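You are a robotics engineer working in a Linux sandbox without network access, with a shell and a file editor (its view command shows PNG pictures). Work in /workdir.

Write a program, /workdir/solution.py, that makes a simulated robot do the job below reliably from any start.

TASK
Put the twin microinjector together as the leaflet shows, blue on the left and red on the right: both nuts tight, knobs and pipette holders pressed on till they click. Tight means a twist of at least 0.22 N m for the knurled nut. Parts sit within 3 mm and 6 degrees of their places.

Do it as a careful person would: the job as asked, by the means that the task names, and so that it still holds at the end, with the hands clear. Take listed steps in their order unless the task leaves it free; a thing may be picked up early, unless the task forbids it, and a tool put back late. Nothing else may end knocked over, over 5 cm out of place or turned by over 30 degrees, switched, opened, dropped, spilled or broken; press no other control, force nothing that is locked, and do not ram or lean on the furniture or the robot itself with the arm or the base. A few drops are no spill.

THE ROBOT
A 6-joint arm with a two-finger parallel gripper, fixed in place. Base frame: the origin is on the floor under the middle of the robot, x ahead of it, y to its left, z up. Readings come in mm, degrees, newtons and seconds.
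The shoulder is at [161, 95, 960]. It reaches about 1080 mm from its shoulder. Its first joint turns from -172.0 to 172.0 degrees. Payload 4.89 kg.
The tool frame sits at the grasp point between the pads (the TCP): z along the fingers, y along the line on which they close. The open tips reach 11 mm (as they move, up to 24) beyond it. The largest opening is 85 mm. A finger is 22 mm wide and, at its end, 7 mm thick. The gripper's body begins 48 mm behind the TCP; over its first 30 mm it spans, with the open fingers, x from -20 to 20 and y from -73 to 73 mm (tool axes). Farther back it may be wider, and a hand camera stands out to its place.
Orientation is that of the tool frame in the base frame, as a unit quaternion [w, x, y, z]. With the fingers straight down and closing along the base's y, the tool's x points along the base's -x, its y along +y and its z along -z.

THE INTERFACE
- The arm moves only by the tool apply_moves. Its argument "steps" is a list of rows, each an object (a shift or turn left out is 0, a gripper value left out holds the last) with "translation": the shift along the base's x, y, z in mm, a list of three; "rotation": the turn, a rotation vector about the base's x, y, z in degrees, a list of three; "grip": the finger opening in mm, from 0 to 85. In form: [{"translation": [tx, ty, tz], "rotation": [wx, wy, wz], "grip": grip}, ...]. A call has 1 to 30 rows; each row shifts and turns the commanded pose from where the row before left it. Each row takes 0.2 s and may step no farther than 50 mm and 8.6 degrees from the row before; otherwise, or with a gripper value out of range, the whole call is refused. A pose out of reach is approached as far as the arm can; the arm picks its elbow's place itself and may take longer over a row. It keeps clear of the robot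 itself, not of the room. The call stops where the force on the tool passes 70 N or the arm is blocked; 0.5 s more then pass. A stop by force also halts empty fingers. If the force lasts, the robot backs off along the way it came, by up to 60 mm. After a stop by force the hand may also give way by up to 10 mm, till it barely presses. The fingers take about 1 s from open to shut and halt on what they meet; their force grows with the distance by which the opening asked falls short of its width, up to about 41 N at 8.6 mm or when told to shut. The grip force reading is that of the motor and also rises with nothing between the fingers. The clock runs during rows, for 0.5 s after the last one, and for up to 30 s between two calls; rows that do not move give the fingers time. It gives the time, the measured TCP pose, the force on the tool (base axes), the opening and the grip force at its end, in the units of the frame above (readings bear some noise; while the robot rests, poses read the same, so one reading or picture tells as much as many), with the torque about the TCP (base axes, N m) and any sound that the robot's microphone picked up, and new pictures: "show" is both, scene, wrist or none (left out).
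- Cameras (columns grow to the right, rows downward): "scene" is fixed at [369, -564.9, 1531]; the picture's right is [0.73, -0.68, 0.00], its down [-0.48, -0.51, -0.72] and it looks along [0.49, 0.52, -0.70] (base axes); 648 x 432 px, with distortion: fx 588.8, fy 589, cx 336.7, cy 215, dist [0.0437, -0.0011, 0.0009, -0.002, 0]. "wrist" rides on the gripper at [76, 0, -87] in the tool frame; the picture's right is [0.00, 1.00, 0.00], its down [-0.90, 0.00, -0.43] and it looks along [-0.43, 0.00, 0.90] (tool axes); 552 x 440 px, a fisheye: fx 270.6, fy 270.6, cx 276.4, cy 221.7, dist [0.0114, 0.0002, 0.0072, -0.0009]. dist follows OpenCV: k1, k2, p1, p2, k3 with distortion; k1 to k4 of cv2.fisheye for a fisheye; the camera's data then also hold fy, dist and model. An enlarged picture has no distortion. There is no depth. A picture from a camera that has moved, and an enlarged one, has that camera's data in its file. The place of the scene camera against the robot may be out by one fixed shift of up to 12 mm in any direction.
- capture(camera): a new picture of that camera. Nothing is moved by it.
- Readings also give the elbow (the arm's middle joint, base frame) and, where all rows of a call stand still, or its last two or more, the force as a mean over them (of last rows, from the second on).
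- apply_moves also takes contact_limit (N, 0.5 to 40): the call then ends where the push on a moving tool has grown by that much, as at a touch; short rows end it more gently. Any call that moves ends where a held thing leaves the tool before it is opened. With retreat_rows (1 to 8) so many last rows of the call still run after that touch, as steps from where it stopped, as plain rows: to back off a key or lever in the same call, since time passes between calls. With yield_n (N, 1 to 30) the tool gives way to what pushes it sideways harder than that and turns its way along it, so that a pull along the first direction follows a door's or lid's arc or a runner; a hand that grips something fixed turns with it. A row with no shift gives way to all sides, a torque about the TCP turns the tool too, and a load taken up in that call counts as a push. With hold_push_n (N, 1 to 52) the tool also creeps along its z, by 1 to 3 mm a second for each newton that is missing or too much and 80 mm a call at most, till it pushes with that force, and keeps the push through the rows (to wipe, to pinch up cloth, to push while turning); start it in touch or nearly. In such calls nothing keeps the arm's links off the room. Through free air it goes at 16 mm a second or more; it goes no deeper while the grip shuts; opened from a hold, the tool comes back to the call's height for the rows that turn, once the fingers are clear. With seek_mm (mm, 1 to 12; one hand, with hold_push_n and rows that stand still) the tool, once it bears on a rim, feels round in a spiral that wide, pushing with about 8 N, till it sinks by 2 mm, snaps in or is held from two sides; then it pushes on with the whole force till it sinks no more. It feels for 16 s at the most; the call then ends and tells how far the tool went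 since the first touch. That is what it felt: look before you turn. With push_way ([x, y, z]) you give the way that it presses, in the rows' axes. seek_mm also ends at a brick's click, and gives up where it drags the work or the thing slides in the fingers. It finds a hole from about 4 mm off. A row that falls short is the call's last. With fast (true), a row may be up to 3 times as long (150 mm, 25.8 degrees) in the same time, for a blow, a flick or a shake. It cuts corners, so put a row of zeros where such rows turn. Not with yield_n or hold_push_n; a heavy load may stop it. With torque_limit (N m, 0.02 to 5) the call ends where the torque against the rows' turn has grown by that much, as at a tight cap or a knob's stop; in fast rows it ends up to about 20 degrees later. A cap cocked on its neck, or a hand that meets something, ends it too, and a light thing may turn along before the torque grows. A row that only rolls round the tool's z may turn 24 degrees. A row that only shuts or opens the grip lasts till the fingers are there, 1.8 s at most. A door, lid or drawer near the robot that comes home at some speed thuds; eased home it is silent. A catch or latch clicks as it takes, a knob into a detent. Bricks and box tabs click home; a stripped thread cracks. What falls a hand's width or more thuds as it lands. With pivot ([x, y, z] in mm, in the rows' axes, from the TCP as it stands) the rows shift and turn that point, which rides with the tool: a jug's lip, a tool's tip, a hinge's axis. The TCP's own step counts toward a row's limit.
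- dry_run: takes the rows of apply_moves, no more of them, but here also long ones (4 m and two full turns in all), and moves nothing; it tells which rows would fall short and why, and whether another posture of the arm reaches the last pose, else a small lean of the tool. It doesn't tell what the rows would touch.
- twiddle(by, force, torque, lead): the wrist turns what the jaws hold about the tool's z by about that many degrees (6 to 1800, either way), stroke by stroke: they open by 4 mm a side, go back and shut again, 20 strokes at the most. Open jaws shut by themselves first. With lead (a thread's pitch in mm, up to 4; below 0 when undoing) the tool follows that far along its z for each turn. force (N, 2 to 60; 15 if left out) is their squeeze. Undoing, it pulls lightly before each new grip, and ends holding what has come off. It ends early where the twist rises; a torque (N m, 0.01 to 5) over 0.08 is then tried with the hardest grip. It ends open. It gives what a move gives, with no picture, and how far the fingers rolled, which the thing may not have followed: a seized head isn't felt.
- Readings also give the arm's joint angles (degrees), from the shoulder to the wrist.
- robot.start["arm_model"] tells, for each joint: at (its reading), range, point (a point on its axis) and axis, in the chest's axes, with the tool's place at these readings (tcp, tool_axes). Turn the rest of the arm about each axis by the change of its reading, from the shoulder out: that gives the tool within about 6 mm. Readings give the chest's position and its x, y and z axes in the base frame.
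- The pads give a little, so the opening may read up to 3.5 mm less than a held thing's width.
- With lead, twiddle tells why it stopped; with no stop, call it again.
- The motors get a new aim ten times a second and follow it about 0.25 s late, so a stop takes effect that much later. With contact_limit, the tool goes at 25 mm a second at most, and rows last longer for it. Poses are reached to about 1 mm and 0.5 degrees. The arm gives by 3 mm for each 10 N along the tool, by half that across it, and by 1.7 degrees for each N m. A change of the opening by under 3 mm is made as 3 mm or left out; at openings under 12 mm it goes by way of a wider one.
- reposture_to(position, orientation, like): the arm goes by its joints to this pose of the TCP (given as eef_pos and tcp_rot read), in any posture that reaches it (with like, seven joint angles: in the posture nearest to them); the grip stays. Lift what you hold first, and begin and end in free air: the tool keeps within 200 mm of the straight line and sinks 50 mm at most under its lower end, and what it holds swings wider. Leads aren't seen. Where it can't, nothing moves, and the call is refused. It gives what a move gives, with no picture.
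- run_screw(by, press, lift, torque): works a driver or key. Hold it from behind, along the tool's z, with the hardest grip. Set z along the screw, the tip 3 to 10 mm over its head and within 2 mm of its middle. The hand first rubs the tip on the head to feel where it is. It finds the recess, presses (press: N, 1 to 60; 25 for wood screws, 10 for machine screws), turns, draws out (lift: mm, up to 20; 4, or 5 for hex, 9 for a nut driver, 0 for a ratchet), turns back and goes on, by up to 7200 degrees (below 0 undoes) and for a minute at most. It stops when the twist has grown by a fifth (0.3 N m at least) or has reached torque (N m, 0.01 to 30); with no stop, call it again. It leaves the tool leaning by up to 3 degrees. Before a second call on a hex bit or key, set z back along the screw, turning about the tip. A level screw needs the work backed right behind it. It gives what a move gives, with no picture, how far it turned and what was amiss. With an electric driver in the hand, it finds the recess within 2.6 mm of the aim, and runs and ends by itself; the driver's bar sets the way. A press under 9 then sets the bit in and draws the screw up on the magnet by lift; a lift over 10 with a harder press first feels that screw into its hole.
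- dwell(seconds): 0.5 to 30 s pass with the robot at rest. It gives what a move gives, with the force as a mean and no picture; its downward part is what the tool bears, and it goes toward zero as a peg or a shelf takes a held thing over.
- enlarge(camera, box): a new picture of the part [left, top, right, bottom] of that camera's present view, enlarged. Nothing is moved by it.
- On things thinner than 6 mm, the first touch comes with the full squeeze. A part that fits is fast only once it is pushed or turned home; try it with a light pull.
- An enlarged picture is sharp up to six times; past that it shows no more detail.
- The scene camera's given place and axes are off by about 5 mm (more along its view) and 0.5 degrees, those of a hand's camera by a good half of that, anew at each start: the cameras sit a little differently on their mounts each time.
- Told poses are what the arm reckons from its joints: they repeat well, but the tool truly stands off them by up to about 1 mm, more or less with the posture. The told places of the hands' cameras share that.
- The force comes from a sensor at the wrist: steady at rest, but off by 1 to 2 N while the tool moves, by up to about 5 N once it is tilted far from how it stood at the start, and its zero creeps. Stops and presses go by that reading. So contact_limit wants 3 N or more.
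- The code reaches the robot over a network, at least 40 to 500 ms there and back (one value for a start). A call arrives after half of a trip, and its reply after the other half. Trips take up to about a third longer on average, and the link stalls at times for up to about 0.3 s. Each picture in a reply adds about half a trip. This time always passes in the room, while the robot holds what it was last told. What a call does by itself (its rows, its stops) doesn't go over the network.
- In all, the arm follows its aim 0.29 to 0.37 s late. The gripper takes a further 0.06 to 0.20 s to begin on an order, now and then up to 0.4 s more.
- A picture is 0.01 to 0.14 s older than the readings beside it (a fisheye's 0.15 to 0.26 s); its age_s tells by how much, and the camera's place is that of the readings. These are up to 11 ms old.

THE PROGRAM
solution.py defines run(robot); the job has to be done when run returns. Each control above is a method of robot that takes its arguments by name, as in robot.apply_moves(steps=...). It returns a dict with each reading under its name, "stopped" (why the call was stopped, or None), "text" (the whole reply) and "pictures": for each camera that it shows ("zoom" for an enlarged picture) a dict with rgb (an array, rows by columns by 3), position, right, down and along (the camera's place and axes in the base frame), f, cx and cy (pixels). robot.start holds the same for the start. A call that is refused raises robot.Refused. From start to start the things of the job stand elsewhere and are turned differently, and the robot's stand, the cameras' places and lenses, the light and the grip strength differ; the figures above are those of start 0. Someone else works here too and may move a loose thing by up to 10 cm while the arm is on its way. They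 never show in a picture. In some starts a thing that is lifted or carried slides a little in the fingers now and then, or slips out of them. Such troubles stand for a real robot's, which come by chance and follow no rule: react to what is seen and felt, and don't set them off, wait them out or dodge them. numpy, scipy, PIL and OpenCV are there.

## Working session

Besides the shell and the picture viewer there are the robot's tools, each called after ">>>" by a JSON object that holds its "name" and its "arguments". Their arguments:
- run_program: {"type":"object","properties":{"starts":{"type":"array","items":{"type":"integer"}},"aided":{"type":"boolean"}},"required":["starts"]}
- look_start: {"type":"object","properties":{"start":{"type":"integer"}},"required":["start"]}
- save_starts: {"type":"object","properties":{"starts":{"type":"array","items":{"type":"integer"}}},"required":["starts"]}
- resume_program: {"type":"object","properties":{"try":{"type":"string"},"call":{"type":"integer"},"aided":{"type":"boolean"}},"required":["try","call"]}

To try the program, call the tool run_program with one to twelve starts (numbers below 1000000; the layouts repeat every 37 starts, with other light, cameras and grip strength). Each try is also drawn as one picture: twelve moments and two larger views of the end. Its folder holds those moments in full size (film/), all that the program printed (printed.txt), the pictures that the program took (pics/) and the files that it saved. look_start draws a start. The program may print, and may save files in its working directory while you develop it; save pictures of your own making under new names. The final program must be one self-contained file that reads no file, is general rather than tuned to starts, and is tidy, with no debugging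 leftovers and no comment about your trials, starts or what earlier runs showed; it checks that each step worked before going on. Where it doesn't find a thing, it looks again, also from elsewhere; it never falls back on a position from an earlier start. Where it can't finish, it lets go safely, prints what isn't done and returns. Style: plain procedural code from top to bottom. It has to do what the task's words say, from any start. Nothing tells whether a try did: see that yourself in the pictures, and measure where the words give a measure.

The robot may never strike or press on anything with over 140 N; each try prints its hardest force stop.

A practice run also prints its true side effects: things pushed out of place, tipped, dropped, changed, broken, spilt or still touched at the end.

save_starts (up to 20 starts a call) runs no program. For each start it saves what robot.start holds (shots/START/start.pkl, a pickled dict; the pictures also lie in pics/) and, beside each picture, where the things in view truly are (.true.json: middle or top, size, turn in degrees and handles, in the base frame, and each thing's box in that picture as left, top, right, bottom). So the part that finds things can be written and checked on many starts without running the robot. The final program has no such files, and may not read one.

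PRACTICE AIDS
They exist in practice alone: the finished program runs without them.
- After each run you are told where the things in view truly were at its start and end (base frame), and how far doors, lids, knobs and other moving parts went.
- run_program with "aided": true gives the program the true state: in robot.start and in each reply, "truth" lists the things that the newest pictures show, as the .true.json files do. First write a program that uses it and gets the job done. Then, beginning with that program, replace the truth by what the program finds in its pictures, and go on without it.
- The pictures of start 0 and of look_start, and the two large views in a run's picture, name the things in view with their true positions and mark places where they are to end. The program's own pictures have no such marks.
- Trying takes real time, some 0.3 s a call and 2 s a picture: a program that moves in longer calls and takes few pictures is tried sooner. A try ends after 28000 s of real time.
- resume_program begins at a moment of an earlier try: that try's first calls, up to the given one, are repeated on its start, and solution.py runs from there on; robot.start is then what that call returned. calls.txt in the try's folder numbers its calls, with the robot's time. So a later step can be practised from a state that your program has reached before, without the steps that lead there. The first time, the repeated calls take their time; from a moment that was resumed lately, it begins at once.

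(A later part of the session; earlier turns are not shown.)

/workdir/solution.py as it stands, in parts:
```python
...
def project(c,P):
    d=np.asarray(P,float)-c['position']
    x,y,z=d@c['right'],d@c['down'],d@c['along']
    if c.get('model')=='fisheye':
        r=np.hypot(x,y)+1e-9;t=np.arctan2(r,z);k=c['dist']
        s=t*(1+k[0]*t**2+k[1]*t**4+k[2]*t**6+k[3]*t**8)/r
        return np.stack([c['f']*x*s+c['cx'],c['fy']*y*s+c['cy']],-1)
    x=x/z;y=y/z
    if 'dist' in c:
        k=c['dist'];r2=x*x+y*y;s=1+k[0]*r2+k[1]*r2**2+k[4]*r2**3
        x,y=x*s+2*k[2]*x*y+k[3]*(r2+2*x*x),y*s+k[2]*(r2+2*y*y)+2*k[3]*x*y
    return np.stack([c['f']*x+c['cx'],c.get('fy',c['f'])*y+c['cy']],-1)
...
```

View /workdir/pics/m.png

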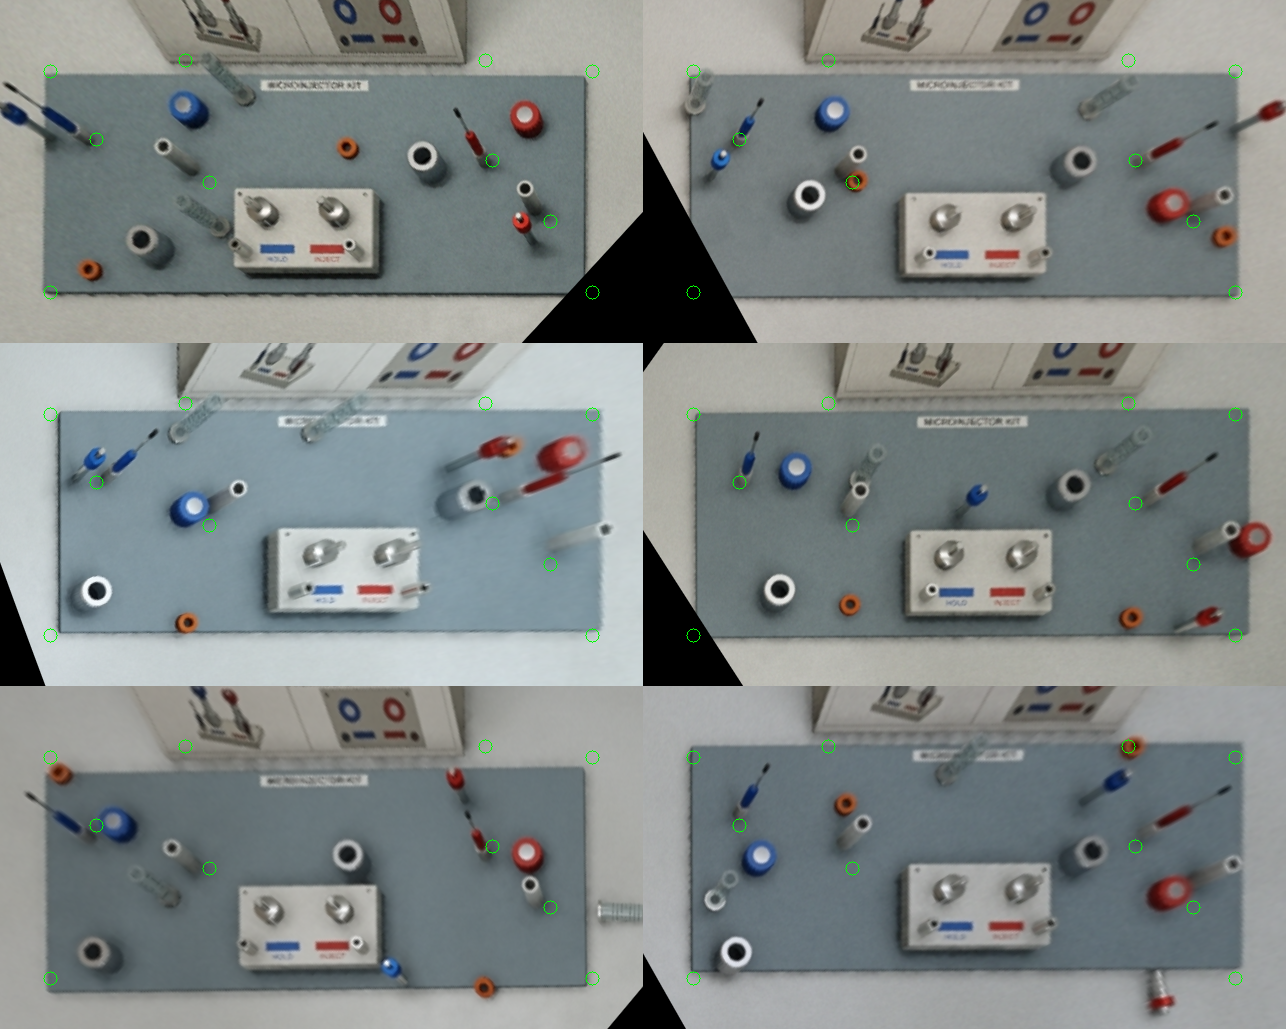

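```bash
cd /workdir; mkdir -p src
cat > src/a_head.py <<'E'
"""Assemble the twin microinjector as its leaflet shows.

The hand camera finds the base by its two coloured labels, is calibrated on them and then maps the loose parts by
matching their outlines. Each part is looked at again, gripped, measured in the fingers, fitted by feel and checked.
Lengths are in mm, angles in degrees, forces in N. A part's pose is the middle of its foot and its axis. The kit's
frame has its origin under the middle of the base, x towards the leaflet and y towards the blue side.
"""
from functools import lru_cache
from itertools import product
from types import SimpleNamespace

import cv2
import numpy as np
from scipy.optimize import least_squares
from scipy.spatial.transform import Rotation

UP = np.array([0.0, 0.0, 1.0])
TOOL_DOWN = np.diag([-1.0, 1.0, -1.0])
TABLE, BOARD, PLATE = 735.0, 743.0, 765.0
SIDES = {"blue": 1, "red": -1}

# Where the kit's fixed features lie in its own frame; those of the base are given for the blue side.
LABEL_X, LABEL_Y = (-37.0, -25.0), (11.0, 57.0)
SPIGOT, SOCKET = (16.0, 48.0), (-34.0, 76.0)
BOARD_X, BOARD_Y = (-80.0, 230.0), (-380.0, 380.0)
HOLDER_STANDS = {"blue": (135.0, 315.0), "red": (105.0, -240.0)}
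PISTON_STANDS = [(90.0, 170.0), (40.0, -310.0)]

# body: stacked cylinders (radius, from, to, bore); rims: circles (radius, height) that show as edges;
# marks: circles drawn as dark lines; face: the stretch of the body that is gripped and bears the colour.
SHAPES = {
    "ring": dict(body=[(13.5, 0, 8, 6.4)], face=0,
                 rims=[(13.5, 0.4), (13.5, 6.7), (6.4, 6.7), (6.4, 1.0)]),
    "barrel": dict(body=[(14.4, 0, 3, 6.4), (11.3, 3, 62, 6.4)], face=1,
                   rims=[(14.4, 0), (14.4, 2.6), (11.2, 62)], marks=[(11.3, z) for z in range(20, 57, 6)]),
    "nut": dict(body=[(21.0, 0, 23, 17), (19.6, 23, 27, 12.4)], face=0,
                rims=[(21.0, 0), (19.6, 27), (12.4, 26.6)]),
    "piston": dict(body=[(6, 0, 40, 0), (11, 40, 52, 0), (4.5, 52, 62, 0)], face=1,
                   rims=[(6, 0.4), (11, 40), (11, 51.2), (4.5, 52), (4.5, 61)]),
    "knob": dict(body=[(20.5, 0, 16.5, 0), (19.1, 16.5, 18, 0)], face=0,
                 rims=[(20.5, 0), (19.1, 18), (11, 18.2)]),
    "holder": dict(body=[(3.7, 0, 18, 0), (6.6, 18, 50, 0), (2, 50, 82, 0), (3, 82, 92, 0)], face=1,
                   rims=[(3.7, 0.5), (6.6, 18), (5, 51), (3, 82), (3, 91)]),
}
PAINTS = ["orange", "blue", "red", "plain"]


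class Trouble(Exception):
    """A step did not work out; the message says how."""


def unit(v):
    return v / np.maximum(np.linalg.norm(v, axis=-1, keepdims=True), 1e-9)


def turn(axis, degrees):
    return Rotation.from_rotvec(np.asarray(axis, float) * degrees, degrees=True).as_matrix()


def angle(a, b):
    return np.degrees(np.arccos(np.clip(np.dot(a, b), -1, 1)))


def height(kind):
    return SHAPES[kind]["body"][-1][2]


def middle(part):
    return part.foot + part.axis * height(part.kind) / 2


def on_kit(kit, x, y, z):
    """Base-frame points from the kit's frame; kit is (x, y, turn)."""
    c, s = np.cos(np.radians(kit[2])), np.sin(np.radians(kit[2]))
    return np.stack(np.broadcast_arrays(kit[0] + c * x - s * y, kit[1] + s * x + c * y, z), -1).astype(float)


def in_kit(kit, points):
    return (points - [kit[0], kit[1], 0]) @ turn(UP, kit[2])

E
cat > src/b_vision.py <<'E'

# ---------------------------------------------------------------- pictures and outline matching

def make_view(picture, mount):
    """A picture with its camera, corrected by the mounting error (shift and turn in the camera's axes)."""
    axes = np.stack([picture["right"], picture["down"], picture["along"]], 1)
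    return SimpleNamespace(rgb=picture["rgb"], eye=picture["position"] + axes @ mount[:3], f=picture["f"],
                           axes=axes @ turn(mount[3:], 1), centre=np.array([picture["cx"], picture["cy"]]),
                           fisheye=picture["dist"] if picture.get("model") == "fisheye" else None, maps={})


def project(view, points):
    q = (points - view.eye) @ view.axes
    if view.fisheye is None:
        return view.f * q[..., :2] / q[..., 2:] + view.centre
    r = np.hypot(q[..., 0], q[..., 1]) + 1e-9
    t = np.arctan2(r, q[..., 2])
    t = t * np.polyval([*view.fisheye[::-1], 1], t * t)
    return view.f * q[..., :2] * (t / r)[..., None] + view.centre


def sample(image, pixels):
    return cv2.remap(image, pixels.astype(np.float32), None, cv2.INTER_LINEAR)


def paint_masks(rgb):
    """How far each pixel has each of PAINTS, from 0 to 1."""
    r, g, b = cv2.split(cv2.GaussianBlur(rgb.astype(np.float32), (0, 0), 0.8))
    warm = np.clip(((r - np.maximum(g, b)) / (r + g + 20) - 0.12) / 0.1, 0, 1)
    yellow = np.clip(((g - b) / (np.abs(r - b) + 5) - 0.11) / 0.08, 0, 1)
    blue = np.clip(((b - r) / (b + r + 20) - 0.24) / 0.12, 0, 1)
    return cv2.merge([warm * yellow, blue, warm * (1 - yellow), 1 - np.maximum(warm, blue)])


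def crest(strength, cos2, sin2, noise):
    """The crests of a strength picture, evened out in contrast, as vectors of twice their normal's angle."""
    half = np.arctan2(sin2, cos2) / 2
    step = 2 * np.stack([np.cos(half), np.sin(half)], -1)
    grid = np.stack(np.meshgrid(np.arange(strength.shape[1]), np.arange(strength.shape[0])), -1)
    sharp = np.maximum(strength - (sample(strength, grid + step) + sample(strength, grid - step)) / 2, 0)
    sharp /= cv2.dilate(sharp, np.ones((3, 3))) + noise
    sharp[:3] = sharp[-3:] = sharp[:, :3] = sharp[:, -3:] = 0
    return [sharp * np.cos(2 * half), sharp * np.sin(2 * half)]


def feature_maps(view, blur):
    """Edges, dark lines and paints of a view, spread by so many pixels."""
    if not view.maps:
        image = cv2.GaussianBlur(np.log(view.rgb.astype(np.float32) + 25), (0, 0), 1.1)
        gx, gy = cv2.Sobel(image, -1, 1, 0) / 8, cv2.Sobel(image, -1, 0, 1) / 8
        xx, xy, yy = (gx * gx).mean(2), (gx * gy).mean(2), (gy * gy).mean(2)
        slope = np.sqrt(np.hypot(xx - yy, 2 * xy))
        edges = crest(slope, xx - yy, 2 * xy, 0.008)
        xx, xy, yy = (cv2.Sobel(image.mean(2), -1, *order) / 4 for order in ((2, 0), (1, 1), (0, 2)))
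        valley = np.maximum((xx + yy + np.hypot(xx - yy, 2 * xy)) / 2 - 0.5 * slope, 0)
        view.maps["raw"] = cv2.merge(edges + crest(valley, xx - yy, 2 * xy, 0.008)), paint_masks(view.rgb)
    blur = 2 ** (max(round(2 * np.log2(blur)), -1) / 2)
    if blur not in view.maps:
        lines, paints = (cv2.GaussianBlur(m, (0, 0), blur) for m in view.maps["raw"])
        pairs = lines.reshape(*lines.shape[:2], 2, 2) * np.float32(np.hypot(blur, 1))
        pairs /= (1 + (pairs ** 2).sum(-1, keepdims=True) ** 2) ** 0.25
        view.maps[blur] = pairs.reshape(lines.shape), paints
    return view.maps[blur]


@lru_cache(None)
def outline_model(kind):
    """Sample points of a shape, with x towards the eye, and which of them show from each elevation."""
    shape = SHAPES[kind]
    rows = []
    for role, circles in (("rim", shape["rims"]), ("mark", shape.get("marks", []))):
        for r, z in circles:
            count = 4 * int(3 + r / 4)
            for a in (np.arange(count) + 0.5) * 2 * np.pi / count:
                size = r * 2 * np.pi / count
                rows.append((role, r * np.cos(a), r * np.sin(a), z, -size * np.sin(a), size * np.cos(a), 0))
    for r, z0, z1, _ in shape["body"]:
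        count = int((z1 - z0) / 4.5)
        rows += [("side", 0, y, z0 + (k + 0.5) * (z1 - z0) / count, 0, 0, (z1 - z0) / count)
                 for k in range(count) for y in (-r, r)]
    r, z0, z1, _ = shape["body"][shape["face"]]
    for a in np.radians(np.arange(15, 360, 30)):
        rows += [("paint", k * r * np.cos(a), k * r * np.sin(a), z, 0, 0, 0)
                 for k, z in ((0.78, z0), (1, (z0 + z1) / 2), (0.78, height(kind) if shape["face"] == 0 else z1))]
    role = np.array([row[0] for row in rows])
    numbers = np.array([row[1:] for row in rows], np.float32)
    points, tangents = numbers[:, :3], numbers[:, 3:]
    shown = []
    for elevation in np.radians(np.arange(-90, 96, 5)):
        eye = 250 * np.array([np.cos(elevation), 0, np.sin(elevation)]) + UP * height(kind) / 2
        ray = points[:, None] + unit(eye - points)[:, None] * np.arange(2, 90, 1.0)[:, None]
        radius, z = np.hypot(ray[..., 0], ray[..., 1]), ray[..., 2]
        hidden = np.zeros(len(points), bool)
        for r, z0, z1, bore in shape["body"][:1 if kind == "barrel" else None]:
            hidden |= ((radius < r - 0.3) & (radius > (bore + 0.3 if bore else -1)) & (z > z0) & (z < z1)).any(1)
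        faint = (points[:, 0] < 0) & (kind == "barrel")
        shown.append(~hidden * np.where(faint, 0.5, 1))
    return role, points, tangents, np.array(shown, np.float32)


def outline(view, kind, feet, axes):
    """For many poses of a shape: the pixels of its sample points, their tangents, and how far they show."""
    role, points, tangents, shown = outline_model(kind)
    feet, axes = ((feet - view.eye) @ view.axes).astype(np.float32), (axes @ view.axes).astype(np.float32)
    towards = -(feet + axes * np.float32(height(kind) / 2))
    along = (towards * axes).sum(1)
    across = towards - axes * along[:, None] + np.float32(1e-3)
    distance = np.linalg.norm(across, axis=1)
    frame = np.stack([unit(across), np.cross(axes, unit(across)), axes], 1)
    local = np.repeat(points[None], len(feet), 0)
    side = role == "side"
    grazing = np.minimum(np.abs(points[side, 1]) / distance[:, None], 1)
    local[:, side, 0] = np.abs(points[side, 1]) * grazing
    local[:, side, 1] *= np.sqrt(1 - grazing ** 2)
    q, t = local @ frame + feet[:, None], tangents @ frame
    flat = q[..., :2] / q[..., 2:]
    level = (np.degrees(np.arctan2(along, distance)) + 90) / 5
    low, share = level.astype(int), (level % 1)[:, None]
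    weight = shown[low] * (1 - share) + shown[low + 1] * share
    return flat * np.float32(view.f) + view.centre.astype(np.float32), t[..., :2] - flat * t[..., 2:], weight


def agreement(pairs, tangents):
    """How well sampled edge vectors run along the given tangents, and the tangents' lengths."""
    tx, ty = tangents[..., 0], tangents[..., 1]
    square = tx * tx + ty * ty + 1e-9
    return (pairs[..., 0] * (ty * ty - tx * tx) - pairs[..., 1] * 2 * tx * ty) / square, np.sqrt(square)


def part_score(views, kind, paint, feet, axes, slack):
    """How well the views show such a part at each pose, from 0 to 1, with edges up to slack mm off."""
    role = outline_model(kind)[0]
    total = np.zeros(len(feet))
    for view, k in product(views, range(0, len(feet), 2000)):
        lines, paints = feature_maps(view, slack * view.f / np.linalg.norm(feet[0] - view.eye))
        pixels, tangents, weight = outline(view, kind, feet[k:k + 2000], axes[k:k + 2000])
        found = sample(lines, pixels)
        match, length = agreement(np.where((role == "mark")[:, None], found[..., 2:], found[..., :2]), tangents)
        edges = (match * length * weight).sum(1) / (length * weight).sum(1)
        patch = weight[:, role == "paint"] + 1e-3
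        colour = (sample(paints, pixels[:, role == "paint"])[..., PAINTS.index(paint)] * patch).sum(1) / patch.sum(1)
        total[k:k + 2000] += edges * np.clip(colour / 0.6, 0.05, 1)
    return total / len(views)


def climb(score, start, steps, slacks, count=240):
    """Maximise score(trials, slack) by drawing trials round the best ones; the rows of steps span the search."""
    random = np.random.default_rng(0)
    steps = np.array(steps, float)
    centre, spread = np.zeros(len(steps)), np.eye(len(steps))
    for slack in slacks:
        for _ in range(5):
            draws = centre + random.standard_normal((count, len(steps))) @ np.linalg.cholesky(spread).T
            best = draws[np.argsort(-score(start + draws @ steps, slack))[:count // 8]]
            spread = 0.3 * spread + 0.8 * (best - centre).T @ (best - centre) / len(best)
            centre = best.mean(0)
    result = start + centre @ steps
    return result, score(result[None], slacks[-1])[0]


def fit_part(views, part, shifts, tilts, slacks=(1.5, 0.8, 0.4, 0.25), doubt=None):
    """The part at the nearby pose that suits the views best; doubt(feet, axes) is taken off the score."""
    half = height(part.kind) / 2

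    def score(trials, slack):
        axes = unit(trials[:, 3:])
        feet = trials[:, :3] - axes * half
        return part_score(views, part.kind, part.paint, feet, axes, slack) - (doubt(feet, axes) if doubt else 0)

    steps = [[*v, 0, 0, 0] for v in shifts] + [[0, 0, 0, *np.radians(v)] for v in tilts]
    best, _ = climb(score, np.r_[middle(part), part.axis], steps, slacks)
    axis = unit(best[3:])
    found = SimpleNamespace(kind=part.kind, paint=part.paint, foot=best[:3] - axis * half, axis=axis)
    found.score = seen(views, found)
    return found


def seen(views, part, slack=0.6):
    return part_score(views, part.kind, part.paint, part.foot[None], part.axis[None], slack)[0]


def label_points(trials):
    """Points round the two labels and their tangents, for trials of (x, y, turn, height)."""
    (x0, x1), (y0, y1) = LABEL_X, LABEL_Y
    rows = [(x, y * side, 0, 1) for side in (1, -1) for x in (x0, x1) for y in np.linspace(y0 + 2, y1 - 2, 12)]
    rows += [(x, y * side, 1, 0) for side in (1, -1) for y in (y0, y1) for x in np.linspace(x0 + 2, x1 - 2, 6)]
    x, y, dx, dy = np.array(rows).T
    kits = trials.T[..., None]
    return on_kit(kits, x, y, kits[3]), on_kit(kits, x + dx, y + dy, kits[3])


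def fit_labels(view, kit, level, reach, rise=0.0):
    """The base's (x, y, turn, height) that suits a view best, searched about reach mm round kit, and its score."""
    def score(trials, slack):
        lines, paints = feature_maps(view, slack * view.f / np.linalg.norm([*kit[:2], level] - view.eye))
        here, ahead = (project(view, points) for points in label_points(trials))
        edges = agreement(sample(lines, here), ahead - here)[0].mean(1)
        kits, y = trials.T[..., None], np.linspace(LABEL_Y[0] + 4, LABEL_Y[1] - 4, 5)
        colour = sum(sample(paints, project(view, on_kit(kits, np.mean(LABEL_X), y * side, kits[3])))
                     [..., PAINTS.index(paint)].mean(1) for paint, side in SIDES.items()) / 2
        return edges * (0.5 + 0.5 * colour) + 0.2 * (colour - 1)

    steps = np.diag([reach, reach, reach * 0.7, rise])[:4 if rise else 3]
    return climb(score, np.r_[kit, level], steps, [v for v in (3, 1.5, 0.7) if v <= reach] + [0.4, 0.3])


def spot_labels(view):
    """Rough kit poses from pairs of a blue and a red patch that lie like the labels on a pale plate."""
    x, y = np.meshgrid(np.arange(-450, 451, 1.5), np.arange(-450, 451, 1.5))
    ground = np.stack([x + view.eye[0], y + view.eye[1], np.full_like(x, PLATE)], -1)
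    flat = sample(view.rgb, project(view, ground))
    masks = paint_masks(flat)
    patches = []
    for paint in SIDES:
        _, _, stats, centres = cv2.connectedComponentsWithStats((masks[..., PAINTS.index(paint)] > 0.4).astype(np.uint8))
        patches.append([c * 1.5 - 450 + view.eye[:2] for c, area in zip(centres, stats[:, 4] * 2.25) if 250 < area < 900])
    kits = []
    for blue, red in product(*patches):
        if abs(np.linalg.norm(blue - red) - sum(LABEL_Y)) < 7:
            yaw = np.degrees(np.arctan2(*(blue - red)[::-1])) - 90
            kit = np.r_[on_kit([*(blue + red) / 2, yaw], -np.mean(LABEL_X), 0, 0)[:2], (yaw + 180) % 360 - 180]
            plate, board = (sample(view.rgb, project(view, on_kit(kit, *np.meshgrid(xs, ys), z)))[..., 0]
                            for xs, ys, z in (([-12, 45], [-15, 0, 15], PLATE), ([90, 130], [-90, -30, 30, 90], BOARD)))
            kits.append((np.median(plate) / (np.median(board) + 5), kit))
    return [kit for contrast, kit in sorted(kits, key=lambda entry: -entry[0]) if contrast > 1.2]

E
cat > dv.py <<'E'
import pickle,sys,time,glob
exec(open('/workdir/src/a_head.py').read());exec(open('/workdir/src/b_vision.py').read())
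np.set_printoptions(precision=2,suppress=True,linewidth=170)
def mk(kind,paint,foot,axis=UP): return SimpleNamespace(kind=kind,paint=paint,foot=np.array(foot,float),axis=np.array(axis,float))
def draw(view,parts,k=1):
    im=cv2.resize(view.rgb,None,fx=k,fy=k,interpolation=cv2.INTER_CUBIC).copy()
    for p in parts:
        px,t,w=outline(view,p.kind,p.foot[None],p.axis[None]);role=outline_model(p.kind)[0]
        for q,tt,ww,ro in zip(px[0],t[0],w[0],role):
            if ww>.3 and ro!='paint':
                d=unit(tt)*2.5;q=(q+.5)*k-.5
                cv2.line(im,tuple(((q-d)*16).astype(int)),tuple(((q+d)*16).astype(int)),(0,255,0),1,cv2.LINE_AA,4)
    return im
def sheet(ims,nc,out='/workdir/pics/m.png'):
    h=max(i.shape[0] for i in ims);w=max(i.shape[1] for i in ims)
    W=np.zeros((h*((len(ims)+nc-1)//nc),w*nc,3),np.uint8)
    for k,i in enumerate(ims): W[(k//nc)*h:(k//nc)*h+i.shape[0],(k%nc)*w:(k%nc)*w+i.shape[1]]=i
    cv2.imwrite(out,W[...,::-1])
E
cat > t1.py <<'E'
from dv import *
x=np.load('cal12.npy')[:6]
sh=pickle.load(open('runs/005_start12/shots.pkl','rb'))
print(spot_labels(make_view(sh[0][1],x)))
sh=pickle.load(open('runs/007_start12/shots.pkl','rb'))
V=[make_view(s[1],x) for s in sh]
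t=time.time()
for v in V[:12:2]: print(fit_labels(v,[703,-77,2],765,4,3))
print(time.time()-t)
ims=[]
for kind,paint,i,p in (('ring','orange',12,(644,150,743)),('nut','plain',15,(698,214,743)),('knob','blue',18,(781,173,743)),('holder','blue',21,(835,235,747)),('barrel','plain',24,(880,102,743)),('piston','blue',27,(805,17,743))):
    t=time.time()
    f=fit_part(V[i:i+3],mk(kind,paint,np.array(p)+[2,-2,1],unit(np.array([.05,.05,1]))),np.eye(3)*3,np.eye(3)[:2]*5)
    print(kind,f.foot-p,np.degrees(f.axis[:2]),f.score,[round(float(seen([v],f)),2) for v in V[i:i+3]],time.time()-t)
    for v in V[i:i+3]:
        g=fit_part([v],f,np.eye(3)*1,np.eye(3)[:2]*2);print('     ',g.foot-p,np.degrees(g.axis[:2]))
    ims.append(draw(V[i+1],[f]))
sheet(ims,3)
E
python3 t1.py
```

```text
[]
(array([699.35, -80.82,   0.02, 766.19]), np.float64(0.7709073893763854))
(array([698.84, -80.62,   0.11, 765.56]), np.float64(0.7724517831127808))
(array([699.85, -80.89,   0.12, 765.85]), np.float64(0.7465952844822493))
(array([700.23, -81.57,  -0.06, 765.93]), np.float64(0.7659439982840234))
(array([699.71, -80.53,   0.01, 765.95]), np.float64(0.744642123404006))
(array([701.29, -80.1 ,   0.  , 766.9 ]), np.float64(0.762304242299737))
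1.5490214824676514
ring [-0.51 -0.55 -0.61] [ 1.42 -3.56] 0.7097323139508566 [0.83, 0.68, 0.62] 1.0244550704956055
      [ 0.2  -0.7   1.86] [-7.96 -0.76]
      [-2.73 -0.81  0.94] [ 0.95 -0.36]
      [-0.38 -0.83  0.64] [-0.09  0.33]
nut [-0.85 -1.11 -0.17] [0.58 0.02] 0.6315935850143433 [0.66, 0.64, 0.6] 1.0292820930480957
      [-0.95 -0.3   0.25] [ 0.91 -1.41]
      [-0.46 -0.97 -0.58] [ 0.12 -0.16]
      [-0.74  1.05  1.79] [-0.32 -0.87]
knob [-0.66 -0.39 -0.41] [ 1.07 -1.54] 0.6058593392372131 [0.65, 0.59, 0.58] 0.9910862445831299
      [-0.68 -0.98  0.57] [1.01 0.69]
      [-3.19 -1.05  1.16] [0.75 0.55]
      [-0.95  1.27  2.12] [ 0.07 -0.69]
holder [-0.49 -0.96 -0.66] [ 0.25 -0.18] 0.46320755283037823 [0.46, 0.47, 0.46] 0.7099027633666992
      [ 1.27 -1.55  2.52] [-1.27  0.13]
      [-3.7  -1.04 -2.72] [4.83 0.03]
      [-1.62  3.03 -0.57] [ 1.24 -3.57]
barrel [-0.09 -1.14 -0.58] [-0.38 -0.07] 0.4601961274941762 [0.55, 0.38, 0.45] 0.9278388023376465
      [ 0.11 -1.33 -2.25] [-1.37  0.99]
      [-2.07 -0.65  0.85] [-0.48 -0.2 ]
      [-0.55  0.34  1.74] [-0.4   0.69]
piston [-0.55 -0.67  0.41] [ 0.07 -0.15] 0.5789537131786346 [0.71, 0.45, 0.57] 0.8645195960998535
      [ 0.59 -0.66  0.03] [-1.   -0.16]
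      [-1.63 -0.7   0.11] [ 0.28 -0.05]
      [-0.16 -1.7   0.35] [-0.39  0.77]
```

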